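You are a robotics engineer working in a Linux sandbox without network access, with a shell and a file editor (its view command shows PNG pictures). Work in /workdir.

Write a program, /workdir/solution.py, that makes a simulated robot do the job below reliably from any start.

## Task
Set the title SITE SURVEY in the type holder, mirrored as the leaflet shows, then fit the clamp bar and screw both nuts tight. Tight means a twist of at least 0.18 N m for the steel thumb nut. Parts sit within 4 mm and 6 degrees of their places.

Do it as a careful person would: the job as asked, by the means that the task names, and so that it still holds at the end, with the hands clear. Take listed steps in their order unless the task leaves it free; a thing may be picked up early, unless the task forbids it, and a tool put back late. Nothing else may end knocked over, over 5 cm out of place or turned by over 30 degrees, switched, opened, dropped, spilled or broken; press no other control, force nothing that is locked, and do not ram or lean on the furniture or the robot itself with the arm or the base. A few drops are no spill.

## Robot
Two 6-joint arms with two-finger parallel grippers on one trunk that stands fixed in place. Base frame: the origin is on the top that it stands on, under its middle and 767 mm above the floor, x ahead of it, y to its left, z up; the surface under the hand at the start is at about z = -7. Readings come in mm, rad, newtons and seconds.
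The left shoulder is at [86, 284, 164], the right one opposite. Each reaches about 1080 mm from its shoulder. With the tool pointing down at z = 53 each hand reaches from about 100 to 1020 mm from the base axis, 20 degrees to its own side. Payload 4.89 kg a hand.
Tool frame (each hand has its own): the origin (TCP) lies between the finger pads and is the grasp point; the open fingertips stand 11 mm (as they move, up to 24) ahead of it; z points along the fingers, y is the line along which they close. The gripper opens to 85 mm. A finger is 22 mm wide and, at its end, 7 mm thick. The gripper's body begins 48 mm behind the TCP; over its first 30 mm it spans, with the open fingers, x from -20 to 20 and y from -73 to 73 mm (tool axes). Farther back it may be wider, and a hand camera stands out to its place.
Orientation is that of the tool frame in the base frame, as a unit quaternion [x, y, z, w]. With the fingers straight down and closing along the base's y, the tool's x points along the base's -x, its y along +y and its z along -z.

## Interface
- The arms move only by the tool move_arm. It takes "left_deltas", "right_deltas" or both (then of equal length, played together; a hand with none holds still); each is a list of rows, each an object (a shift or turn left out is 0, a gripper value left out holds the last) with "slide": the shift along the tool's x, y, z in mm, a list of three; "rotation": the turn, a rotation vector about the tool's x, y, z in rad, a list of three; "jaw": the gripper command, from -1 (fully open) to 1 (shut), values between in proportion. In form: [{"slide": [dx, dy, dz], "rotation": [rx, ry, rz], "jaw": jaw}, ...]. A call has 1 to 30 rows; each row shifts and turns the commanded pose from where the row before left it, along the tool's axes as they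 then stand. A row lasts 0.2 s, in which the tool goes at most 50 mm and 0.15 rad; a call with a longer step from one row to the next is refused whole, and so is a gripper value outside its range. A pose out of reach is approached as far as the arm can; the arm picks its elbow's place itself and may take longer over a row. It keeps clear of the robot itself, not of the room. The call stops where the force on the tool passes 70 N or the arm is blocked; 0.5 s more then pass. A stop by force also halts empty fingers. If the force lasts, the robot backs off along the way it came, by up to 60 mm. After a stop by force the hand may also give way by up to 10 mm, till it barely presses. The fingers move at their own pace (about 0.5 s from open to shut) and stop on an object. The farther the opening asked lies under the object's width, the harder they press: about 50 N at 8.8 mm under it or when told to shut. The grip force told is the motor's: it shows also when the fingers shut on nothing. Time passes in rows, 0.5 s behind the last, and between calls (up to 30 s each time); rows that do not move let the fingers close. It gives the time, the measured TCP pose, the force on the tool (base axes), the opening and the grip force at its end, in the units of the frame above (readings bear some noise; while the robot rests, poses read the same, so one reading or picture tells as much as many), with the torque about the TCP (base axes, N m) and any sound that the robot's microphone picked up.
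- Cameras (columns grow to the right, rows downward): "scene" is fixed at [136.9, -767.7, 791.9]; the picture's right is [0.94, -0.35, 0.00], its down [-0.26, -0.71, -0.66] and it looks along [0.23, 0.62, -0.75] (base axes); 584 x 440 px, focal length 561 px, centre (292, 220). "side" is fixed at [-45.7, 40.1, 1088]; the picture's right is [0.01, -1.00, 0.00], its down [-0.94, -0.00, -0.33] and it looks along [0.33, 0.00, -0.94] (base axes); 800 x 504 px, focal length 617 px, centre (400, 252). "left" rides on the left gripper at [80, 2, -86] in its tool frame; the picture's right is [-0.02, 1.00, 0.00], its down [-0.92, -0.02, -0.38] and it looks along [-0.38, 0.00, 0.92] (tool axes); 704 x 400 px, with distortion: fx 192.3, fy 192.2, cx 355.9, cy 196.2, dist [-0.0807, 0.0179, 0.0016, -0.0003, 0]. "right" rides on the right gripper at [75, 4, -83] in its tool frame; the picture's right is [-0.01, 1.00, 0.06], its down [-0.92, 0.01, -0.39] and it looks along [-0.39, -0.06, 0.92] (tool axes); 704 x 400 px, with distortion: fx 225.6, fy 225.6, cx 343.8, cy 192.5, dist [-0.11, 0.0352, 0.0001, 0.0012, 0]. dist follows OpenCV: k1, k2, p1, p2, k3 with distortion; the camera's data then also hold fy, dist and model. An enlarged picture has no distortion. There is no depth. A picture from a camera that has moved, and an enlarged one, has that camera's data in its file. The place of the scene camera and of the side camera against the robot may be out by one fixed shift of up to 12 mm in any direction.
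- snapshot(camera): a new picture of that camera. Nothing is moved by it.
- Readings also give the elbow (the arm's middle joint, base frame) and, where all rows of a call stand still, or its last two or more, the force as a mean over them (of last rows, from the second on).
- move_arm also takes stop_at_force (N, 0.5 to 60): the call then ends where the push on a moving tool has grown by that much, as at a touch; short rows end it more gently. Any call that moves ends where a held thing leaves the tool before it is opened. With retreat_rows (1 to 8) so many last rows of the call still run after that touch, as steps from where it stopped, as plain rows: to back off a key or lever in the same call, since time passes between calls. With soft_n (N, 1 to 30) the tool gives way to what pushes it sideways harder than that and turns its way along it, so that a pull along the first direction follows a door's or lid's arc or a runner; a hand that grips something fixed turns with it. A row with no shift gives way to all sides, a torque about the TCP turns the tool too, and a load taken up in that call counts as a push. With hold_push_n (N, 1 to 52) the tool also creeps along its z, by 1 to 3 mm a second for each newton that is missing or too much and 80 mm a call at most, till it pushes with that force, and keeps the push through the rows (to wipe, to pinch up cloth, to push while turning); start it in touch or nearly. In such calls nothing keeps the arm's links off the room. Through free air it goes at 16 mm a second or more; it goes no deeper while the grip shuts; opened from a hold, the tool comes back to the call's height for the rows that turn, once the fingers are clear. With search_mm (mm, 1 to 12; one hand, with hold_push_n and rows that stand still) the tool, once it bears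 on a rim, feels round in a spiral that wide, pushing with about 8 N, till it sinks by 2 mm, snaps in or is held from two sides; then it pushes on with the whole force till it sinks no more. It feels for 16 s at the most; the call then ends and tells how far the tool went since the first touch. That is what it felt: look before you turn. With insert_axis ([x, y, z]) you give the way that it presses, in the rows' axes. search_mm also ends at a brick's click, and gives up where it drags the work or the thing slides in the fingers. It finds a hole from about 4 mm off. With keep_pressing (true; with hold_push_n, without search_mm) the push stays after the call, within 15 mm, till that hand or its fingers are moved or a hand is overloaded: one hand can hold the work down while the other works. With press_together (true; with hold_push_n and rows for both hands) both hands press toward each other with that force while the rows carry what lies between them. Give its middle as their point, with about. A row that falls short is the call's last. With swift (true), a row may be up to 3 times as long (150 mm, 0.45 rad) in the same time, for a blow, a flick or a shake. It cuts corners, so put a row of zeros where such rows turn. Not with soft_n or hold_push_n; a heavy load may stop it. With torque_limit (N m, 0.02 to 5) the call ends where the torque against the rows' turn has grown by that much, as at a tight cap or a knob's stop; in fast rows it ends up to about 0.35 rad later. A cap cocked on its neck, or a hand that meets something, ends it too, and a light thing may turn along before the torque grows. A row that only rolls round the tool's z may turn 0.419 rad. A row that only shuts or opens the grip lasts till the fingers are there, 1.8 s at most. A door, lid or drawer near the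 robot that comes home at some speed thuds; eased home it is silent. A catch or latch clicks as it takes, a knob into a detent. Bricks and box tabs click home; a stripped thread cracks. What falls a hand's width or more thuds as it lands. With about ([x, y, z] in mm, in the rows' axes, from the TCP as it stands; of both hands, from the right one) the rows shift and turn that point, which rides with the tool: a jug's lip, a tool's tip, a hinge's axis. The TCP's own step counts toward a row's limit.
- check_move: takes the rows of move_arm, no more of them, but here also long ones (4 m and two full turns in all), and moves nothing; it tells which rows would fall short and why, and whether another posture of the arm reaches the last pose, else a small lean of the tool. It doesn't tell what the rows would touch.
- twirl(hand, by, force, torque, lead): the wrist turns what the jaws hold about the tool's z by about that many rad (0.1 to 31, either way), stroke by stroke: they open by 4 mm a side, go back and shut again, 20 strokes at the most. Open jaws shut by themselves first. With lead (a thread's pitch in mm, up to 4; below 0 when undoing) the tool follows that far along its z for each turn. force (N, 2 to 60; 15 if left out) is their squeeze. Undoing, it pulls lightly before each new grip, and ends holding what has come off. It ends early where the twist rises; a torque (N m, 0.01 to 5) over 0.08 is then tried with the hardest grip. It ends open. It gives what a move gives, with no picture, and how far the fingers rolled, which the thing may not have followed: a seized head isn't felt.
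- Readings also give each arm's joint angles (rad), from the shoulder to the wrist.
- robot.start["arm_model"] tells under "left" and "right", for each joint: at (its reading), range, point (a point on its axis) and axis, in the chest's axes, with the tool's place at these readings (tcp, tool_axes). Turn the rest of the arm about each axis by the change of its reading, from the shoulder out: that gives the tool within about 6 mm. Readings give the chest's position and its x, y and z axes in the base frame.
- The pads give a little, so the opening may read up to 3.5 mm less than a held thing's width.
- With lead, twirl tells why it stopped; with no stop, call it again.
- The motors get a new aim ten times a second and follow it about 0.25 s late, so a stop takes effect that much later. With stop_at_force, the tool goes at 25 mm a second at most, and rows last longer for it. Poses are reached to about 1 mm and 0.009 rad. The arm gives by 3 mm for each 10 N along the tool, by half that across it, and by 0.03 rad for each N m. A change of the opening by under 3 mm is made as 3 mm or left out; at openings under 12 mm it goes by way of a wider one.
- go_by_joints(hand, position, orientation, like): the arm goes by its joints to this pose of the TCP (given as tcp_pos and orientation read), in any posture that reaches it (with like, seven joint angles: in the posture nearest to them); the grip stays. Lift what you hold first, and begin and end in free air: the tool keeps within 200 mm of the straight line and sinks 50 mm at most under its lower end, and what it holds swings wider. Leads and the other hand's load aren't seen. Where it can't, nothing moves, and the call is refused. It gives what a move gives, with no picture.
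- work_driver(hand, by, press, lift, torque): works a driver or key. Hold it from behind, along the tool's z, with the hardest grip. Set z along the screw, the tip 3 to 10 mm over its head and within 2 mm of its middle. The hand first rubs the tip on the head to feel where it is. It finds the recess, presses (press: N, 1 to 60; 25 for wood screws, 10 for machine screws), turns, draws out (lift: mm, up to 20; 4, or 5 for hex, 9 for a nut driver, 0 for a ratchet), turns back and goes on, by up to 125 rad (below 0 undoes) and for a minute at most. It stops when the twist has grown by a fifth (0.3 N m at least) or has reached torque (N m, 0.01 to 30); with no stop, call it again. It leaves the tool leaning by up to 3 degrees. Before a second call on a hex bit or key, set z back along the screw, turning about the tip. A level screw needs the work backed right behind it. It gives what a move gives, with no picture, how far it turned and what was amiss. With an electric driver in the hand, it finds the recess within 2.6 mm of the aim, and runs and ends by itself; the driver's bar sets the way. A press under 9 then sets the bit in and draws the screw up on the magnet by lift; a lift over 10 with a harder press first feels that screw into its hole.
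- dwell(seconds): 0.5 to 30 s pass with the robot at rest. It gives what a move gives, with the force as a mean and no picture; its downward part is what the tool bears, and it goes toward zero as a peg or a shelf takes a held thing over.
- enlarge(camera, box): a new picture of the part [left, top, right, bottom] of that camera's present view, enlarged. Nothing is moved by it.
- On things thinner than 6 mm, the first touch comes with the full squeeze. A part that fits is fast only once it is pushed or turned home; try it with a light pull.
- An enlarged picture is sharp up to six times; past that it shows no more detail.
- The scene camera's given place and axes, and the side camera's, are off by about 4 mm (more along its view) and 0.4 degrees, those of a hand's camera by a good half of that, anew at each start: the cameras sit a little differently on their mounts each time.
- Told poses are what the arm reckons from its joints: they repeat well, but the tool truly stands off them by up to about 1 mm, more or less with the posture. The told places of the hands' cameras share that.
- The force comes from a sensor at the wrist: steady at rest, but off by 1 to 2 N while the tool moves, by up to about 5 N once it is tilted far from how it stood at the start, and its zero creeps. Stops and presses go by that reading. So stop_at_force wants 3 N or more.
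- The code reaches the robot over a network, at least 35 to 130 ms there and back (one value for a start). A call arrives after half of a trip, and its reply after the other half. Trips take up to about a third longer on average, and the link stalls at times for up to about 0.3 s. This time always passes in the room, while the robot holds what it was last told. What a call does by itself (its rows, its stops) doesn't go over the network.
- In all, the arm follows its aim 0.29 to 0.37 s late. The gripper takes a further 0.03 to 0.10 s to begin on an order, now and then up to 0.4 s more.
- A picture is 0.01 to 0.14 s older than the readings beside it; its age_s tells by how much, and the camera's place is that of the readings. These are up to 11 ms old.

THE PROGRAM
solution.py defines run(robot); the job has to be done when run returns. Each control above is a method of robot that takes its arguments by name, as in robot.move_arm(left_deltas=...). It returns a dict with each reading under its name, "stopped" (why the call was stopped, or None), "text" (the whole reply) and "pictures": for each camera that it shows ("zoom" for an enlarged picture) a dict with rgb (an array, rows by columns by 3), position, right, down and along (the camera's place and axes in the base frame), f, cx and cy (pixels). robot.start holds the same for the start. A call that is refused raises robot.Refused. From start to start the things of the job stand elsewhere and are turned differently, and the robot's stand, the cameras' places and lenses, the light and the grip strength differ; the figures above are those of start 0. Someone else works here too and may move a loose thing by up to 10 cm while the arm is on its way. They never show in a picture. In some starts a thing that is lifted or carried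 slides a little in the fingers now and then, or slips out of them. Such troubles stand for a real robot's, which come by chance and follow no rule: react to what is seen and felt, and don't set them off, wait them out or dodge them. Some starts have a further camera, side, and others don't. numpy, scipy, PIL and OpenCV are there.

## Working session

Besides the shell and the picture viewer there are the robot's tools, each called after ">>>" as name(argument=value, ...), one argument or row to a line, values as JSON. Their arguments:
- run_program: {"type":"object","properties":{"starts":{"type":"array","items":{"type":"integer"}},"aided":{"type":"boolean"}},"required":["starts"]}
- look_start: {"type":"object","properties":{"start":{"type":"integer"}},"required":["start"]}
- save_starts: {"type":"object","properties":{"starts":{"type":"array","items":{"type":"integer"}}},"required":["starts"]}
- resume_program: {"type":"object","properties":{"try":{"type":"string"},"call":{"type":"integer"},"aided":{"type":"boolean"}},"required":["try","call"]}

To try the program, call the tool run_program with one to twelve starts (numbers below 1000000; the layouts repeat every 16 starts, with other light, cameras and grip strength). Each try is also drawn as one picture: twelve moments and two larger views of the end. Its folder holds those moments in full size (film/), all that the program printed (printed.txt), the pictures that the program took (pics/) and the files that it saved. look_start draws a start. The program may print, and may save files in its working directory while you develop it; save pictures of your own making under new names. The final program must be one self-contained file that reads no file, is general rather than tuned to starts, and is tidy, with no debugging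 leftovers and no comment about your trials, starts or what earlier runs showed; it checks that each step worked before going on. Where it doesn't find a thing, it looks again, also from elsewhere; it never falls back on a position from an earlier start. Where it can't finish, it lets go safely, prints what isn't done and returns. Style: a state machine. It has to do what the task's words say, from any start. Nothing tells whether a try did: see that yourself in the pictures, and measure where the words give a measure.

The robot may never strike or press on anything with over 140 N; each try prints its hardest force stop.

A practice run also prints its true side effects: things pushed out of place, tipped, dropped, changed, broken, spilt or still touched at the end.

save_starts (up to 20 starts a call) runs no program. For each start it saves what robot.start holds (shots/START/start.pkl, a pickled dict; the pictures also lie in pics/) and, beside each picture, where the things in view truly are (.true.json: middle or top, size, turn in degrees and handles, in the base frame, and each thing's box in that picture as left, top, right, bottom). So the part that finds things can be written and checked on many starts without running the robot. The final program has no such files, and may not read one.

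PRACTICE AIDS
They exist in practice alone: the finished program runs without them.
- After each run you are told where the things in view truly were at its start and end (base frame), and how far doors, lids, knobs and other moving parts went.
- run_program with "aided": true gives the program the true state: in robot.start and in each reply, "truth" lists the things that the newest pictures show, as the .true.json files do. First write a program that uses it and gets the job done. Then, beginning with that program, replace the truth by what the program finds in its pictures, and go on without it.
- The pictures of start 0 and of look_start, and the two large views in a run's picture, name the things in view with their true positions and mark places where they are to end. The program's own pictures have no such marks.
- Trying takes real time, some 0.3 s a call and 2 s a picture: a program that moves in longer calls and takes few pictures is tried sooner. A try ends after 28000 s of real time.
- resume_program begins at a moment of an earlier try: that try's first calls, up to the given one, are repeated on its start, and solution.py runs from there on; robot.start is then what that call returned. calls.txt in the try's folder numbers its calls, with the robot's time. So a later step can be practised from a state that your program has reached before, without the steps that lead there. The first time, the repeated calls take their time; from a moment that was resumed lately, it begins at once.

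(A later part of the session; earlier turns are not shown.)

```bash
cd /workdir/dev; cat s6_job.py
```

```text
# ---------------------------------------------------------------- the job

TORQUE, PITCH, MOST_TURNS = 0.28, 1.0, 10
MOST_SETBACKS, MOST_SURVEYS, MOST_PICKS = 12, 4, 14


class State(Enum):
    PREPARE = auto()
    SURVEY = auto()
    CHOOSE = auto()
    PICK = auto()
    PUT_DOWN = auto()
    SET_PIECE = auto()
    FIT_BAR = auto()
    START_NUT = auto()
    TIGHTEN = auto()
    VERIFY = auto()
    RECOVER = auto()
    RECHECK = auto()
    REVIEW = auto()
    GIVE_UP = auto()
    LEAVE = auto()
    END = auto()


class Job:
    """The state machine. Each state is a method that returns the next state or raises a Setback.

    part is the part in work as it was last known on the desk; load is the same part in the
    tool's frame while the fingers hold it. tally counts what has been tried for the present seat.
    """

    def __init__(self, robot):
        self.bench = Bench(robot)
        self.part = self.load = self.grasp = None
        self.tally = Counter()
        self.surveys = 0
        self.shaken = False
        self.amiss = []

    def run(self):
        state = State.PREPARE
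        while state is not State.END:
            self.tally[state] += 1
            try:
                state = getattr(self, state.name.lower())()
            except Setback as setback:
                print(f"{state.name}: {setback}.")
                state = self.after_setback(state)
        undone = self.amiss + [name for name, _ in SEATS[self.bench.seated:]]
        print("Not in place: " + ", ".join(map(words_for, undone)) if undone else "The title is set and clamped.")

    def after_setback(self, state):
        self.tally["setbacks"] += 1
        self.shaken = True
        if state is State.LEAVE:
            return State.END
        if state in (State.GIVE_UP, State.REVIEW):
            return State.LEAVE
        if self.tally["setbacks"] > MOST_SETBACKS:
            return State.GIVE_UP
        return State.PREPARE if state is State.PREPARE else State.RECOVER

    @property
    def arm(self):
        return self.bench.arm

    @property
    def seat(self):
        return self.bench.seat(self.bench.seated)

    @property
    def carried(self):
        return self.load.at(self.arm.pose @ self.load.pose)

    def over_seat(self, x, y, z):
        """The tool's pose that holds the load so far from its seat, along the holder's axes."""
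        return self.seat.pose @ Pose(pos=(x, y, z)) @ self.load.pose.inverse()

    def off_seat(self, part):
        return self.seat.pose.inverse()(part.pose.pos)

    def sits(self, part):
        """Whether the part lies in the present seat."""
        off = np.abs(self.off_seat(part))
        angle = min(degrees_between(alike.pose.rot, self.seat.pose.rot) for alike in variants(part))
        if part.name == "nut":
            angle = degrees_between(part.up, Z)
        return np.all(off < (2.6, 1.6, 1.6)) and angle < 4

    def on_stud(self, part):
        off = self.off_seat(part)
        return part.name == "nut" and np.hypot(*off[:2]) < 2 and off[2] < 7 and degrees_between(part.up, Z) < 5

    def release(self):
        """Lets go of the load and backs the hand off."""
        self.part, self.load = levelled(self.carried), None
        self.arm.grip(self.grasp.width + 9)
        self.back_off()

    def back_off(self):
        """Draws the hand away along its fingers, or else straight up."""
        for way in (-self.arm.pose.rot[:, 2], Z):
            with suppress(Setback):
                return self.arm.move(self.arm.pose.shifted(HOVER * way), step=15)

    # -------------------------------- finding the parts

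    def prepare(self):
        """Draws both hands back level, under whatever hangs over the desk, and parks them."""
        self.bench.arms.reverse()
        for arm in self.bench.arms:
            arm.move(arm.pose.shifted(X * min(0.0, 400 - arm.pose.pos[0])), arm.park, opening=OPEN)
        return State.SURVEY

    def survey(self):
        bench = self.bench
        if self.tally[State.SURVEY] > MOST_SURVEYS:
            return State.GIVE_UP
        self.surveys += 1
        bench.scan(shift=(-30, 0, 30)[self.surveys % 3])
        if bench.holder is None:
            bench.find_holder()
        if bench.holder:
            bench.find_parts()
        return State.CHOOSE

    def choose(self):
        bench = self.bench
        if bench.holder and bench.seated == len(SEATS):
            return State.REVIEW
        parts = [part for part in bench.loose if bench.holder and part.name == self.seat.name]
        if not parts:
            return State.SURVEY
        placed = [part for part in parts if self.sits(part) or self.on_stud(part)]
        self.part = placed[0] if placed else parts[0 if self.tally["setbacks"] % 4 == 3 else -1]
        if self.part.name != "nut" and self.sits(self.part):
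            bench.loose.remove(self.part)
            return self.next_seat()
        return State.PICK if self.tally[State.PICK] < MOST_PICKS else State.GIVE_UP

    def next_seat(self):
        self.bench.seated += 1
        self.bench.failed_poses.clear()
        self.tally.clear()
        self.part = None
        return State.CHOOSE

    # -------------------------------- handling

    def pick(self):
        bench, part = self.bench, self.part
        grasp = self.grasp = bench.plan_grasp(part)
        arm = bench.use(grasp.arm)
        bench.travel(grasp.tool.backed(HOVER), grasp.opening)

        views = bench.pictures_of(grasp.part)
        up = np.abs(grasp.part.up)
        others = [thing for thing in bench.things_near(part.middle, 130) if thing is not part]
        seen = track(grasp.part, views, (*2 * (1 - up), *2 * up), 4 * (1 - up), 3 * up, others)
        if not sure_of(seen, views):
            raise Setback(f"the {words_for(part.name)} is not where it was")

        tool = seen.pose @ grasp.hold
        bench.failed_poses.append(tool)
        arm.move(tool.backed(25))
        arm.move(tool, step=5, stop_at_force=7)
        arm.settle(tool, np.array([tip_ahead(grasp.width) * Z]), 0.5 if grasp.rest is None else 1.5, tries=5)
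        arm.grip(grasp.width - 12)
        if not self.has_load():
            raise Setback(f"the fingers did not close on the {words_for(part.name)}")
        bench.loose.remove(part)
        self.load = replace(seen.at(arm.pose.inverse() @ seen.pose), views=())
        if grasp.rest is None and self.on_stud(seen):
            return State.TIGHTEN
        arm.move(arm.pose.shifted(HOVER * Z), step=15)
        bench.failed_poses.pop()
        if grasp.rest is not None:
            return State.PUT_DOWN
        return {"bar": State.FIT_BAR, "nut": State.START_NUT}.get(part.name, State.SET_PIECE)

    def has_load(self):
        return -3.5 < self.arm.gap - self.grasp.width < 2.0

    def see_load(self, views):
        """Measures how the load sits in the fingers; returns whether it is still as it was taken."""
        taken, tool, axes = self.carried, self.arm.pose, np.abs(self.load.pose.rot)
        seen = refit(taken, views, (*(1.6, 1.1, 0.4) @ axes, *(1.0, 2.0, 1.0) @ axes))
        lenience = max(0, self.tally[State.PUT_DOWN] - 1)
        shift = abs((seen.middle - taken.middle) @ tool.rot[:, 0])
        firm = seen.score > 0.76 - 0.04 * lenience and shift < 1.3 + 0.25 * lenience
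        if not firm:
            slid = taken.at(taken.pose.shifted(-4 * Z))
            angles = (0, 20, 5) if taken.name == "bar" else (0, 28, 0)
            seen = best_of([seen, locate(slid, views, (7, 1, 8) @ axes, angles @ axes)])
        if not (self.has_load() and sure_of(seen, views)):
            raise Setback(f"the {words_for(seen.name)} does not show in the fingers")
        self.load = seen.at(tool.inverse() @ seen.pose)
        return firm

    def retake(self):
        print(f"The {words_for(self.load.name)} sits badly in the fingers and is taken anew.")
        return State.PUT_DOWN

    def put_down(self):
        """Stands the load on a clear patch of the desk, to take it anew."""
        bench, arm, rest = self.bench, self.arm, self.grasp.rest
        tool = bench.plan_rest(self.load, Z if rest is None else rest)
        bench.travel(tool.shifted(HOVER * Z), load=self.load)
        place = tool @ self.load.pose
        with suppress(Setback):
            self.see_load(bench.pictures_of(self.carried))
        if not self.has_load():
            raise Setback(f"the {words_for(self.load.name)} has left the fingers")
        bench.failed_poses.append(arm.pose)
        tool = place @ self.load.pose.inverse()
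        arm.move(tool.shifted(16 * Z), step=5, stop_at_force=7)
        if not arm.touch(tool.shifted(-10 * Z), force=4):
            raise Setback(f"the {words_for(self.load.name)} does not meet the desk")
        bench.failed_poses.pop()
        self.release()
        bench.loose.append(self.part)
        return State.RECHECK

    def set_piece(self):
        """Lowers the piece short of the fence and of its neighbour, then slides it up to both."""
        bench, arm = self.bench, self.arm
        station = self.over_seat(0, 0, HOVER) @ Pose(pos=-40 * X)
        bench.travel(station if bench.seat_cost(arm, station) < 3 else self.over_seat(0, 0, 75), load=self.load)
        bench.track_holder([arm.picture(self.seat.middle, 55)], self.carried)
        arm.move(self.over_seat(-3, -1.3, 36))
        if not self.see_load([arm.picture(self.carried.middle, 24)]):
            return self.retake()
        if arm.bodies(self.over_seat(0, 0, 0), self.grasp.width)[0].distance(bench.obstacles().points).min() < 0.2:
            return self.retake()

        above_stop = (FENCE_TOP - FLOOR) * self.load.scale + 2
        short = -0.2 if bench.seated == len(TITLE) - 1 else -2.5
        arm.move(self.over_seat(-3, -1.3, 28), self.over_seat(-3, -1.3, above_stop + 3),
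                 self.over_seat(short, -1.3, above_stop), step=5, stop_at_force=9)
        arm.move(self.over_seat(short, -1.3, 6.5), self.over_seat(short, 0.3, 5.5), self.over_seat(short, 0.3, 1.2),
                 step=2, stop_at_force=9)
        for push in (0.6, 1.2, 1.8):
            if arm.touch(self.over_seat(push, 0, 0.6), force=9) or self.off_seat(self.carried)[0] > 0.1:
                break
        if self.off_seat(self.carried)[2] > 2.2:
            raise Setback(f"the {words_for(self.load.name)} does not go down into the channel")
        self.release()
        return State.VERIFY

    def fit_bar(self):
        bench, arm = self.bench, self.arm
        bench.travel(self.over_seat(0, 0, 42), load=self.load)
        views = [arm.picture(np.vstack([body.world([[60 * end, 0, 0], [128 * end, 25, 0], [128 * end, -25, 0]])
                                        for body in (self.carried, bench.holder)]), 8) for end in (-1, 1)]
        self.see_load(views)
        bench.track_holder(views, self.carried)
        above = self.over_seat(0, 0, (STUD_TOP - LEDGE) * self.load.scale + 2.5)
        arm.move(above, step=5, stop_at_force=9)
        arm.settle(above, self.load.world(STUDS * (1, 0, 0)), 0.4, tries=12)
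        if arm.touch(self.over_seat(0, 0, -0.5), force=9) and self.off_seat(self.carried)[2] > 2.5:
            arm.play([{}] * 3, hold_push_n=8, search_mm=3)
        if self.off_seat(self.carried)[2] > 2.5:
            raise Setback("the clamp bar does not go over the studs")
        self.release()
        return State.VERIFY

    def plan_strokes(self):
        cost, rot, stroke = self.bench.strokes(self.arm, self.seat.pose(self.grasp.hold.pos))
        if cost == np.inf:
            raise Setback("there is no room to turn the hand")
        return rot, stroke

    def start_nut(self):
        bench, arm = self.bench, self.arm
        rot, _ = self.plan_strokes()

        def above_stud(height):
            top = bench.holder.world(np.r_[SEATS[bench.seated][1][:2], STUD_TOP])
            return Pose(rot, top + height * Z - rot @ self.load.pose.pos)

        bench.travel(above_stud(28), load=self.load)
        views = [arm.picture([self.carried.middle, self.seat.middle], 35)]
        firm = self.see_load(views)
        if not firm or np.hypot(*self.load.pose.pos[:2]) > 1.1 or degrees_between(self.load.up, -Z) > 3:
            return self.retake()
        bench.track_holder(views, self.carried)
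        arm.move(above_stud(2.5), step=5, stop_at_force=9)
        arm.settle(above_stud(2.5), self.load.pose.pos[None], 0.4, tries=6)
        if not arm.touch(above_stud(-6), force=3.5):
            raise Setback("the thumb nut does not meet the stud")
        return State.TIGHTEN

    def tighten(self):
        """Runs the nut down stroke by stroke, till the wrist feels the torque."""
        arm = self.arm
        self.part, self.load = self.carried, None
        rot, stroke = self.plan_strokes()
        start = Pose(rot, np.r_[self.seat.pose.pos[:2], arm.pose.pos[2]])
        lowest = start.pos[2] - self.off_seat(self.part)[2]
        for _ in range(0, 360 * MOST_TURNS, stroke):
            if degrees_between(arm.pose.rot, start.rot) > 20:
                arm.grip(self.grasp.width + 8)
                arm.move(start)
            reply = arm.call("twirl", hand=arm.name, by=float(np.radians(stroke)), lead=PITCH, torque=TORQUE)
            start.pos[2] = max(lowest, start.pos[2] - PITCH * stroke / 360)
            if reply["stopped"]:
                break
        self.back_off()
        if "torque" not in (reply["stopped"] or ""):
            raise Setback(f"the thumb nut did not come tight ({reply['stopped']})")
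        return State.VERIFY

    def verify(self):
        """Checks by sight that the part sits in its seat."""
        bench = self.bench
        self.part = self.seat
        bench.track_holder(bench.pictures_of(self.seat, 30), self.seat)
        seat = self.seat
        views = bench.pictures_of(seat)
        seen = track(seat, views, (2, 2, 0.3, 0.5, 0.5, 1), (4, 4, 0), (0, 0, 4), bench.things_near(seat.middle, 130))
        if not (sure_of(seen, views) and self.sits(seen)):
            raise Setback(f"the {words_for(seat.name)} does not show in its seat")
        return self.next_seat()

    # -------------------------------- setbacks, and the end

    def recover(self):
        """Frees the hand; a part that it still holds is put down."""
        arm = self.arm
        if self.load and not self.has_load():
            fallen = self.carried
            self.part, self.load = fallen.at(fallen.pose.shifted(Z * (self.bench.desk - fallen.pose.pos[2]))), None
        if self.load:
            rise = self.bench.desk + HOVER + 10 - self.carried.corners[:, 2].min()
            arm.move(arm.pose.shifted(max(rise, 5) * Z), step=15)
            return State.PUT_DOWN
        if self.grasp and arm.gap < OPEN - 5:
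            arm.grip(max(arm.gap + 4, self.grasp.opening))
        if arm.pose.pos[2] < self.bench.desk + 75:
            self.back_off()
        return State.RECHECK

    def recheck(self):
        """Looks anew at the part in work and at the holder; what is not found is left to a survey."""
        bench, part = self.bench, self.part
        if part and bench.holder:
            bench.inspect(part)
        self.part = None
        if self.shaken and bench.holder:
            bench.inspect_holder(bench.holder)
        self.shaken = False
        return State.CHOOSE

    def review(self):
        """Looks the finished work over once more."""
        bench = self.bench
        views = bench.views_along(bench.holder) + [bench.look(bench.holder.middle, 55, [])]
        bench.track_holder(views)
        parts = bench.seated_parts()
        for part in parts:
            others = [bench.holder, *(other for other in parts if other is not part)]
            nearest = sorted(views, key=lambda view: np.linalg.norm(view.tool.pos - part.middle))[:3]
            seen = best_of([track(part, [view], (2, 1, 0.3, 1, 1, 1), (3, 3, 0), (0, 0, 0), others) for view in nearest])
            if seen.score < 0.45:
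                self.amiss.append(part.name)
        return State.LEAVE

    def give_up(self):
        if self.load and self.has_load():
            self.put_down()
        return State.LEAVE

    def leave(self):
        if self.load and self.has_load():
            drop = self.carried.corners[:, 2].min() - self.bench.desk
            self.arm.touch(self.arm.pose.shifted(-(drop + 3) * Z), force=4)
            self.release()
        self.bench.travel(self.arm.park, OPEN)
        return State.END


def run(robot):
    Job(robot).run()
```

```bash
cd /workdir/dev; cat s3_arm.py; cat t22.py; cat t24.py; cat t25.py; cat x_log.py; ls /workdir/runs | tail -20
```

```text
# ---------------------------------------------------------------- the arms

OPEN = 85.0
ROW_MM, ROW_DEGREES, ROWS_PER_CALL = 45.0, 8.2, 30
UPPER_ARM, FOREARM, WRIST_LENGTH, TOOL_LENGTH = 425.0, 392.0, 100.0, 242.0
JOINT_RADIUS, LINK_RADIUS = 62.0, 84.0
LEAST_SPAN, MOST_SPAN, MOST_ROLL = 163.0, 790.0, 166.0


class Setback(Exception):
    """A step did not work out; the state machine decides how to go on."""


class Contact(Setback):
    """A move ended early against something."""


def upright(yaw, lean=0.0):
    """The tool pointing down, turned by yaw about the vertical and leant about its own y."""
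    return turn(Z, yaw) @ DOWN @ turn(Y, lean)


def rows_along(path):
    deltas = [a.inverse() @ b for a, b in zip(path, path[1:])]
    return [{"slide": delta.pos.tolist(), "rotation": rotvec(delta.rot).tolist()} for delta in deltas]


class Arm:
    """One arm with its gripper and its camera.

    readings is shared by both arms. aim is the pose that the motors are told to hold, and
    neighbour holds points along the other arm as it is parked.
    """

    def __init__(self, robot, name, readings):
        self.robot, self.name, self.readings = robot, name, readings
        self.side = 1 if name == "left" else -1
        model = robot.start["arm_model"][name]
        self.base = np.add(model["point"][0], robot.start["chest position"])
        self.sideways = abs(np.subtract(model["tcp"], model["point"][0]) @ model["axis"][1])
        self.park = Pose(DOWN, (330, 450 * self.side, 300))
        self.aim, self.neighbour = self.pose, None
        self.lens = robot.start["pictures"][name]
        self.told_mount = self.pose.inverse() @ camera_pose(self.lens)
        self.mount, self.mount_score = self.told_mount, 0.0

    def read(self, what):
        return np.array(self.readings[f"{self.name}_{what}"], float)

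    @property
    def pose(self):
        return Pose(Rotation.from_quat(self.read("orientation")).as_matrix(), self.read("tcp_pos"))

    @property
    def gap(self):
        return float(self.read("finger_gap"))

    @property
    def force(self):
        return self.read("force")

    def joints(self, pos, axis):
        """The three wrist joints from the hand inward, and the shoulder, for a tool at pos along axis."""
        last = pos - TOOL_LENGTH * axis
        reach = (last - self.base)[:2]
        offset = np.degrees(np.arcsin(min(1.0, self.sideways / np.linalg.norm(reach))))
        left = turn(Z, heading(reach) + self.side * offset) @ Y
        middle, aside = last - WRIST_LENGTH * unit(np.cross(axis, left)), self.side * self.sideways * left
        return np.array([last, middle, middle + aside, self.base - aside])

    def links(self, pose):
        """Points along the middle of the whole arm."""
        last, middle, first, shoulder = self.joints(pose.pos, pose.rot[:, 2])
        span, out = np.linalg.norm(first - self.base), unit(first - self.base)
        along = (UPPER_ARM ** 2 - FOREARM ** 2 + span ** 2) / (2 * span)
        upper = along * out + np.sqrt(UPPER_ARM ** 2 - along ** 2) * unit(across(Z, out))
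        chain = [self.base, shoulder, shoulder + upper, self.base + upper, first, middle, last, pose.pos]
        return np.vstack([np.linspace(a, b, 10) for a, b in zip(chain, chain[1:])])

    def posed(self, pos, axis, roll):
        """The pose of the tool along the axis, with the last joint at this angle."""
        last, middle = self.joints(pos, axis)[:2]
        x = unit(middle - last)
        return Pose(np.c_[x, np.cross(axis, x), axis] @ turn(Z, -roll), pos)

    def roll(self, pose):
        return -heading(pose.rot[:, 0] @ self.posed(pose.pos, pose.rot[:, 2], 0).rot)

    def reaches(self, pose, spare=0.0):
        """Whether the arm gets to the pose without folding up, stretching out or winding up its wrist."""
        span = np.linalg.norm(self.joints(pose.pos, pose.rot[:, 2])[2] - self.base)
        return LEAST_SPAN + spare < span < MOST_SPAN - spare and abs(self.roll(pose)) < MOST_ROLL - spare

    def bodies(self, pose, gap, load=None):
        """The hand, its camera and its load (tool frame), with the tool at the pose."""
        bodies = [Body("hand", gripper_shape(round(gap)), pose), Body("camera", CAMERA_HOUSING, pose @ self.mount)]
        return bodies + ([load.at(pose @ load.pose)] if load else [])

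    def path(self, goals, step=ROW_MM):
        """Poses a row apart, along straight lines from the present aim through the goals."""
        path = [self.aim]
        for goal in goals:
            ends = [np.r_[pose.pos, pose.rot[:, 2], self.roll(pose)] for pose in (path[-1], goal)]
            if len(path) > 1 and np.allclose(*ends):
                continue
            count = int(abs(ends[1][6] - ends[0][6]) / 90)
            excess = 1.001
            while excess > 1:
                count = int(count * excess) + 1
                leg = [self.posed(v[:3], unit(v[3:6]), v[6]) for v in np.linspace(*ends, count + 1)]
                excess = max(max(np.linalg.norm(b.pos - a.pos) / step, degrees_between(a.rot, b.rot) / ROW_DEGREES)
                             for a, b in zip(leg, leg[1:]))
                if count > 200:
                    raise Setback("the way leads through a dead point of the wrist")
            path += leg[1:]
        return path

    def call(self, control, **arguments):
        try:
            reply = getattr(self.robot, control)(**arguments)
        except self.robot.Refused as refusal:
            raise Setback(f"{control} was refused: {refusal}") from None
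        self.readings.update(reply)
        if reply.get("stopped") or control == "twirl" or "hold_push_n" in arguments:
            self.aim = self.pose
        return reply

    def play(self, rows, **options):
        for first in range(0, len(rows), ROWS_PER_CALL):
            reply = self.call("move_arm", **{f"{self.name}_deltas": rows[first:first + ROWS_PER_CALL]}, **options)
            if reply["stopped"]:
                raise Contact(f"the {self.name} arm stopped: {reply['stopped']}")

    def can_follow(self, path):
        picks = np.unique(np.linspace(0, len(path) - 1, ROWS_PER_CALL).round().astype(int))
        reply = self.call("check_move", **{f"{self.name}_deltas": rows_along([path[i] for i in picks])})
        return f"{self.name} hand would fall short" not in reply

    def follow(self, path, opening=None, **options):
        rows = rows_along(path)
        if opening is not None:
            rows[0]["jaw"] = 1 - 2 * opening / OPEN
        self.play(rows, **options)
        miss = path[-1].inverse() @ self.pose
        share = np.clip(max(np.linalg.norm(miss.pos), degrees_between(miss.rot, np.eye(3))) / 2.5, 0.3, 1)
        self.aim = path[-1] @ Pose(from_rotvec(share * rotvec(miss.rot)), share * miss.pos)
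        if np.linalg.norm(miss.pos) > 10 or degrees_between(miss.rot, np.eye(3)) > 4:
            raise Setback(f"the {self.name} arm fell short of its goal")

    def move(self, *goals, step=ROW_MM, **options):
        self.follow(self.path(goals, step), **options)

    def settle(self, goal, points, tolerance, tries):
        """Comes in to the goal again until the points (tool frame) land within tolerance across the tool."""
        for _ in range(tries):
            miss = goal.inverse()(self.pose(points)) - points
            if np.abs(miss[:, :2]).max() < tolerance and np.abs(miss[:, 2]).mean() < 1.0:
                return
            self.move(goal.backed(2.5), goal, stop_at_force=10)
            tolerance *= 1.05

    def touch(self, goal, force):
        """Creeps toward the goal till something pushes back with this force; returns whether it did."""
        try:
            self.move(goal, step=1.2, stop_at_force=force)
        except Contact:
            return True
        return False

    def grip(self, opening):
        self.play([{"jaw": 1 - 2 * float(np.clip(opening, 0, OPEN)) / OPEN}, {}])

    def picture(self, points, margin):
        """An enlarged picture that shows the points, with so many mm around them."""
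        lens, local = self.lens, (self.pose @ self.mount).inverse()(np.atleast_2d(points))
        tangents = np.vstack([(local[:, :2] + m) / np.maximum(local[:, 2:], 30) for m in (-margin, margin)])
        low, high = np.clip([tangents.min(0), tangents.max(0)], -1.5, 1.5)
        rim = (low + high + np.array([[-1, 0], [0, -1], [1, 0], [0, 1]]) * (high - low)) / 2
        matrix = np.array([[lens["f"], 0, lens["cx"]], [0, lens.get("fy", lens["f"]), lens["cy"]], Z])
        distortion = np.array(lens.get("dist", np.zeros(5)), float)
        pixels = cv2.projectPoints(at_height(rim, 1.0), np.zeros(3), np.zeros(3), matrix, distortion)[0][:, 0]
        whole = np.array(lens["rgb"].shape[1::-1])
        size = whole * np.clip((np.ptp(pixels, axis=0) / whole).max(), 1 / 6, 1)
        corner = np.clip((pixels.min(0) + pixels.max(0) - size) / 2, 0, whole - size)
        box = [int(round(v)) for v in (*corner, *(corner + size))]
        picture = self.call("enlarge", camera=self.name, box=box)["pictures"]["zoom"]
        return View(picture, camera_pose(picture) @ self.told_mount.inverse(), self.mount, self.gap)

    def calibrate(self):
        """Corrects the camera's place on the tool by the open fingers, unless that is done."""
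        if self.mount_score < 0.88:
            views = [self.picture(self.pose([[11, 46 * s, -20], [0, 46 * s, 20]]), 8) for s in (-1, 1)]
            mount, score = true_mount(views, self.gap)
            if score > max(self.mount_score, 0.5):
                self.mount, self.mount_score = mount, score
from fv import *
import time,os;sys.path.insert(0,'..');os.chdir('..')
from tr import things
class R: Refused=Exception
def bench(run):
    s=int(run.split('start')[1]);r=R();r.start=pickle.load(open(f'shots/{s}/start.pkl','rb'));b=Bench(r)
    n=getfit(run,1)[3][0].n
    V=[view(run,i) for i in range(n)];V=[v for v in V if v.pixels_per_mm(v.tool.pos)<0 or abs(v.rays([np.array(v.rgb.shape[1::-1])/2])[0]@v.tool.rot[:,0])<0.3]
    b.survey=Survey(V,b.desk+15);return b,s
if __name__=='__main__':
  for run in sys.argv[1:]:
    b,s=bench(run);h=[t for t in things(s) if 'holder' in t['name']][0];print(run,len(b.survey.views),h['centre'],h['yaw'],round(h['size'][0]/256,3),h['foot_top_z'][0])
    t0=time.time();L=b.leads('holder',HOLDER,np.arange(0.88,1.13,0.02),range(0,360,3),3)
    D=[]
    for l in L:
        if all(np.linalg.norm(l.middle-d.middle)>40 for d in D): D.append(l)
    print('  ',[(*l.middle.round().tolist(),round(heading(l.pose.rot[:,0])),round(l.scale,2),round(l.score,2)) for l in D[:3]],'%.0fs'%(time.time()-t0))
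    k,res,g,V,a,o=getfit(run,1);t0=time.time()
    G=[]
    for sc in np.arange(0.88,1.13,0.015):
        for yaw in (0,180):
            x=replace(g,scale=sc).turned(turn(Z,yaw));x.pose.pos[2]=-7
            G.append(search(x,V,2.0,(10,10,14),(0,0,2.5)))
    G.sort(key=lambda x:-x.score);print('  ',[(round(x.scale,3),round(heading(x.pose.rot[:,0])),round(x.pose.pos[2]),round(x.score,2)) for x in G[:5]],'%.0fs'%(time.time()-t0))
    F=[locate(x,V,(3,3,3),(0,0,1),(),0.015) for x in G[:4]];print('  ',[(round(x.scale,3),round(x.pose.pos[2],1),round(x.score,2)) for x in F],'%.0fs'%(time.time()-t0))
from t22 import *
b,s=bench('017_start2');T=things(s)
h=[t for t in T if 'holder' in t['name']][0];sc=h['size'][0]/256;b.desk=h['foot_top_z'][0];b.scale=sc
b.holder=Body('holder',HOLDER,Pose(turn(Z,h['yaw']),[*h['centre'][:2],b.desk]),sc);b.seated=6
p=getfit('017_start2',13)[1]
for flip in (0,1):
    if flip: p=p.at(Pose(turn(X,180),(300,100,b.desk+23)))
    for i in range(4):
        b.loose=[p];t0=time.time();g=b.plan_grasp(p);print(g.arm.name,g.rest,round(degrees_between(g.tool.rot[:,2],-Z)))
        if g.rest is None: break
        b.arm=g.arm;b.loose=[];load=g.part.at(g.hold.inverse());b.arm.readings[b.arm.name+'_finger_gap']=20
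        t=b.plan_rest(load,g.rest);p=load.at(t@load.pose);print('  ',p.middle.round(),p.up.round(2),'%.1fs'%(time.time()-t0))
print([(l.middle.round(),round(l.score,2)) for l in b.likeliest(b.survey.brass_spots(.12),3)])
from t22 import *
for run in sys.argv[1:]:
    b,s=bench(run);P=tall_things(b.survey.views,b.survey.level);T={}
    for v in b.survey.views:
        for t in v.l['truth'] or []:
            if 'foot_top_z' in t and t['foot_top_z'][1]>50 and t['foot_top_z'][0]<60 and 100<t['centre'][0]<760 and abs(t['centre'][1])<680 and 'leaflet' not in t['name']: T[t['name']]=t
    print(s,[(n,*map(int,t['centre'][:2]),int(t['foot_top_z'][1]),'seen %d'%P[np.linalg.norm(P[:,:2]-t['centre'][:2],axis=1)<60,2].max(initial=0)) for n,t in T.items()])


# ---- dev logging
import pickle,time,os,sys
np.set_printoptions(precision=2,suppress=True,linewidth=200)
def pe(p): return np.r_[p.pos,np.degrees(rotvec(p.rot))].round(2)
_F=open('trace.txt','w');_J=[];_N=[0];os.makedirs('v',exist_ok=True)
def tr(*a):
    t=_J[0].arm.readings['time'] if _J else 0
    print('%6.1f'%t,*[('%.2f'%x if isinstance(x,float) else x) for x in a],file=_F,flush=True)
def ids(views): return [v.n for v in views]
def desc(b): return None if b is None else f"{b.name!r} at {b.middle.round(1)} yaw {heading(b.pose.rot[:,0]):.1f} up {b.up.round(2)} sc {b.scale:.3f} score {b.score:.2f}"
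def wrapf(owner,name,after):
    f=owner[name] if isinstance(owner,dict) else getattr(owner,name)
    def g(*a,**k):
        r=f(*a,**k);after(r,*a,**k);return r
    if isinstance(owner,dict): owner[name]=g
    else: setattr(owner,name,g)
def _pic(v,arm,*a):
    v.n=_N[0];_N[0]+=1
    pickle.dump(dict(pic=dict(rgb=cv2.imencode('.png',v.rgb)[1],f=v.f,cx=v.centre[0]+.5,cy=v.centre[1]+.5),tool=(v.tool.rot,v.tool.pos),mount=(arm.mount.rot,arm.mount.pos),gap=arm.gap,arm=arm.name,truth=arm.readings.get('truth')),open(f'v/{v.n}.pkl','wb'))
wrapf(Arm,'picture',_pic)
_C=[0]
def _call(r,arm,control,**k):
    _C[0]+=1
    extra=[l for l in r['text'].split('\n') if not l.startswith(('left_','right_','chest','time','left j','right j','every row','truth'))]
    if extra and control!='enlarge': tr('  call',_C[0],control,' | '.join(extra)[:230])
wrapf(Arm,'call',_call)
def _follow(r,arm,path,opening=None,**k): tr('    mv',arm.name[0],len(path)-1,arm.pose.pos.round(1),*(['top',round(max(p.pos[2] for p in path))] if _J[0].load and len(path)>8 else []),'err',pe(path[-1].inverse()@arm.pose),'F',arm.force,*(['off',_J[0].off_seat(_J[0].carried)] if _J[0].load and _J[0].bench.holder else []))
wrapf(Arm,'follow',_follow)
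wrapf(Arm,'touch',lambda r,arm,goal,force:tr('  touch',r,arm.pose.pos-goal.pos,arm.force))
wrapf(Arm,'grip',lambda r,arm,o:tr('    grip',float(o),arm.gap))
_K=[0]
def pack(b): return (b.name,len(b.shape.prisms),b.pose.rot,b.pose.pos,b.scale,b.score)
def keep(kind,r,body,views,args,others):
    _K[0]+=1;pickle.dump((kind,pack(r),body and pack(body),ids(views),args,[pack(o) for o in others]),open(f'v/fit{_K[0]}.pkl','wb'));return f'#{_K[0]}'
G=globals()
wrapf(G,'true_mount',lambda r,*a:tr('  cal',float(r[1])))
wrapf(G,'identify',lambda r,V,m,s,o:tr('  identify',keep('identify',r,None,V,(m,s),o),ids(V),desc(r),float(likeness(r,V))))
wrapf(G,'locate',lambda r,b,V,sp,an,others=(),growth=0:tr('   locate',keep('locate',r,b,V,(sp,an),others),ids(V),desc(r),pe(b.pose.inverse()@r.pose)))
wrapf(G,'track',lambda r,b,V,sl,sp,an,others=():tr('  track',keep('track',r,b,V,(sl,sp,an),others),ids(V),repr(r.name),float(r.score),pe(b.pose.inverse()@r.pose),*([float(likeness(r,V))] if r.name in WIDTHS else [])))
wrapf(G,'refit',lambda r,b,V,sl,others=():tr('   refit',keep('refit',r,b,V,(sl,),others),ids(V),repr(r.name),float(r.score),pe(b.pose.inverse()@r.pose)) if sys._getframe(2).f_code.co_name!='track' else 0)
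wrapf(Job,'see_load',lambda r,j,V:tr('  load firm',bool(r),j.load.middle.round(1),'tilt',float(degrees_between(j.load.pose.rot,j.grasp.hold.rot.T))))
wrapf(Job,'after_setback',lambda r,j,s:tr('  at',j.arm.name,j.arm.pose.pos.round(),'lean',round(degrees_between(j.arm.pose.rot[:,2],-Z)),'roll',round(j.arm.roll(j.arm.pose)),'gap',j.arm.gap,'F',j.arm.force,*(['off',j.off_seat(j.carried)] if j.load and j.bench.holder else [])))
wrapf(Bench,'likeliest',lambda r,*a:tr('  leads',r and r[0].name,[(*b.middle.round().astype(int).tolist(),round(float(b.scale),2),round(float(b.score),2)) for b in r[:4]]))
wrapf(Bench,'plan_grasp',lambda g,b,p:tr('  grasp',desc(p),g.arm.name,'rest',g.rest,'lean',round(degrees_between(g.tool.rot[:,2],-Z)),'roll',round(g.arm.roll(g.tool)),'play',round(g.opening-g.width),'room',float(b.obstacles([t for t in b.things() if t is not p]).room(g.arm,g.tool,g.opening)),'rough',float(roughness(g))))
def _state(name):
    f=getattr(Job,name)
    def g(self):
        tr(name.upper(),self.bench.seated,'call',_C[0],'cpu',round(time.process_time()));return f(self)
    setattr(Job,name,g)
for _s in State:
    if _s is not State.END: _state(_s.name.lower())
wrapf(Job,'__init__',lambda r,j,robot:_J.append(j))
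import builtins
def print(*a,**k):
    builtins.print(*a,**k)
    if 'file' not in k: tr('!!',*a)
017_start12
017_start13
017_start15
017_start2
017_start26
017_start6
017_start8
017_start9
018_start12
018_start13
018_start26
018_start9
019_start0
019_start1
019_start11
019_start12
019_start25
019_start4
019_start5
019_start7
```

```bash
cd /workdir/dev; cat s0_head.py
```

```text
"""Sets the title SITE SURVEY in the type holder, fits the clamp bar and tightens both nuts."""

import copy
import itertools
from collections import Counter
from contextlib import suppress
from dataclasses import dataclass, replace
from enum import Enum, auto
from functools import cached_property, lru_cache

import cv2
import numpy as np
from scipy.spatial import cKDTree
from scipy.spatial.distance import cdist
from scipy.spatial.transform import Rotation

# ---------------------------------------------------------------- geometry

X, Y, Z = np.eye(3)
DOWN = np.diag([-1.0, 1.0, -1.0])


def unit(v):
    return v / np.maximum(np.linalg.norm(v, axis=-1, keepdims=True), 1e-9)


def turn(axis, degrees):
    return cv2.Rodrigues(unit(axis) * np.radians(degrees))[0]


def rotvec(rot):
    return Rotation.from_matrix(rot).as_rotvec()


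def from_rotvec(v):
    return Rotation.from_rotvec(v).as_matrix()


def degrees_between(a, b):
    """The angle between two directions, or between two rotations."""
    if a.ndim == 2:
        return np.degrees(np.linalg.norm(rotvec(a.T @ b)))
    return np.degrees(np.arccos(np.clip(unit(a) @ unit(b), -1, 1)))


def heading(v):
    return np.degrees(np.arctan2(v[1], v[0]))


def across(v, axis):
    """The part of v that is square to the axis."""
    return v - np.multiply.outer(v @ axis, axis)


def swing(a, b):
    """The shortest rotation that takes direction a to direction b."""
    return turn(np.cross(a, b), degrees_between(a, b))


def grid(step, *spans):
    """All the points that lie whole steps from zero and within the spans."""
    axes = [np.arange(-int(span / step), int(span / step) + 1) * step for span in spans]
    return np.stack(np.meshgrid(*axes, indexing="ij"), -1).reshape(-1, len(spans))


class Pose:
    """A rigid motion: rot holds the axes as columns, pos is the origin."""

    def __init__(self, rot=np.eye(3), pos=(0, 0, 0)):
        self.rot = np.array(rot, float)
        self.pos = np.array(pos, float)

    def __matmul__(self, other):
        return Pose(self.rot @ other.rot, self(other.pos))

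    def __call__(self, points):
        return np.asarray(points, float) @ self.rot.T + self.pos

    def inverse(self):
        return Pose(self.rot.T, -self.pos @ self.rot)

    def shifted(self, by):
        return Pose(self.rot, self.pos + by)

    def backed(self, by):
        return self.shifted(-by * self.rot[:, 2])


class Prism:
    """A convex outline, counter-clockwise, drawn out along z; each side may be bevelled at the top."""

    def __init__(self, outline, bottom, top, bevels=0.0):
        outline = np.array(outline, float)
        along = np.roll(outline, -1, 0) - outline
        self.bevels = np.broadcast_to(bevels, len(outline))
        self.sides = unit(np.c_[along[:, 1], -along[:, 0], np.zeros(len(along))])
        walls, cut = (self.sides[:, :2] * outline).sum(1), self.bevels > 0
        self.normals = np.vstack([self.sides, Z, -Z, unit(self.sides + Z)[cut]])
        self.offsets = np.r_[walls, top, -bottom, (walls + top - self.bevels)[cut] / np.sqrt(2)]
        self.corners = np.vstack([at_height(outline, bottom), at_height(outline, top)])

    def shifted(self, by):
        low, top = np.split(self.corners + by, 2)
        return Prism(low[:, :2], low[0, 2], top[0, 2], self.bevels)

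    def hides(self, points, eye, margin):
        """Which of the points the prism, grown by margin, hides from the eye."""
        room = self.offsets + margin - points @ self.normals.T
        rate = (eye - points) @ self.normals.T
        reach = room / np.where(np.abs(rate) < 1e-9, 1e-9, rate)
        enter = np.where(rate < -1e-9, reach, 0).max(1)
        leave = np.where(rate >= -1e-9, reach, 1).min(1)
        return np.maximum(enter, 0) < leave

    def distance(self, points):
        return (points @ self.normals.T - self.offsets).max(1)

    def edges(self):
        """Each edge as its ends, the normals of its two faces and whether it is on a round wall."""
        sides, bevels = self.sides, self.bevels
        low, top = np.split(self.corners, 2)
        inner = [top[i] - np.linalg.pinv(sides[[i - 1, i]]) @ bevels[[i - 1, i]] for i in range(len(top))]
        for i in range(len(top)):
            side, drop = sides[i - 1], bevels[i - 1] * Z
            yield low[i - 1], low[i], side, -Z, False
            yield low[i], top[i] - np.maximum(drop, bevels[i] * Z), side, sides[i], side @ sides[i] > 0.85
            yield inner[i - 1], inner[i], side + np.sign(drop), Z, False
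            if drop.any():
                yield top[i - 1] - drop, top[i] - drop, side, side + Z, False


def at_height(outline, z):
    return np.c_[outline, np.full(len(outline), z)]


def block(x0, x1, y0, y1, z0, z1, bevels=0.0):
    """A box; its sides count from the one that faces -y."""
    (x0, x1), (y0, y1) = sorted((x0, x1)), sorted((y0, y1))
    return Prism([(x0, y0), (x1, y0), (x1, y1), (x0, y1)], z0, z1, bevels)


def circle(x, y, radius, count=32):
    angles = np.arange(count) * 2 * np.pi / count
    return np.c_[x + radius * np.cos(angles), y + radius * np.sin(angles)]


class Shape:
    """A body made of prisms, with points spread along the edges that a camera can see.

    marks are further level outlines on it, each as (outline, height, +1 if it faces up or -1).
    """

    def __init__(self, prisms, spacing, marks=()):
        self.prisms, self.marks = prisms, marks
        self.corners = np.vstack([prism.corners for prism in prisms])
        self.middle = (self.corners.min(0) + self.corners.max(0)) / 2
        edges = [edge for prism in prisms for edge in prism.edges()]
        for outline, height, facing in marks:
            ring = at_height(outline, height)
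            edges += [(ring[i - 1], ring[i], facing * Z, facing * Z, False) for i in range(len(ring))]
        rows = []
        for a, b, first, second, rounded in edges:
            count = max(1, int(np.linalg.norm(b - a) / spacing + 0.37))
            for t in (np.arange(count) + 0.5) / count:
                rows.append(np.concatenate([a + t * (b - a), unit(b - a), first, second, [rounded]]))
        rows = np.array(rows)
        self.points, self.tangents, self.first, self.second = np.split(rows[:, :12], 4, 1)
        self.rounded = rows[:, 12] > 0

    def seen_from(self, eye):
        """The indices of the edge points that show from the eye."""
        first = ((eye - self.points) * self.first).sum(1) > 0
        second = ((eye - self.points) * self.second).sum(1) > 0
        seen = np.flatnonzero(np.where(self.rounded, first ^ second, first | second))
        for prism in self.prisms:
            seen = seen[~prism.hides(self.points[seen], eye, -0.05)]
        return seen


@dataclass(eq=False)
class Body:
    """A shape at a place and at a size, with how well it fits the views in which it was found."""

    name: str
    shape: Shape
    pose: Pose
    scale: float = 1.0
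    score: float = 0.0
    views: tuple = ()

    def world(self, points):
        return self.pose(np.asarray(points, float) * self.scale)

    def local(self, points):
        return self.pose.inverse()(points) / self.scale

    def at(self, pose):
        return replace(self, pose=pose)

    def turned(self, rot):
        """The body turned about its middle, by a rotation in its own axes."""
        middle = self.shape.middle * self.scale
        return self.at(self.pose @ Pose(rot, middle - rot @ middle))

    def hides(self, points, eye, margin):
        points, eye = self.local(points), self.local(eye)
        return np.any([prism.hides(points, eye, margin) for prism in self.shape.prisms], 0)

    def distance(self, points):
        points = self.local(np.atleast_2d(points))
        return self.scale * np.min([prism.distance(points) for prism in self.shape.prisms], 0)

    @property
    def middle(self):
        return self.world(self.shape.middle)

    @property
    def up(self):
        """The vertical in the body's own axes."""
        return self.pose.rot[2]

    @property
    def corners(self):
        return self.world(self.shape.corners)

    @property
    def points(self):
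        return self.world(self.shape.points)
```

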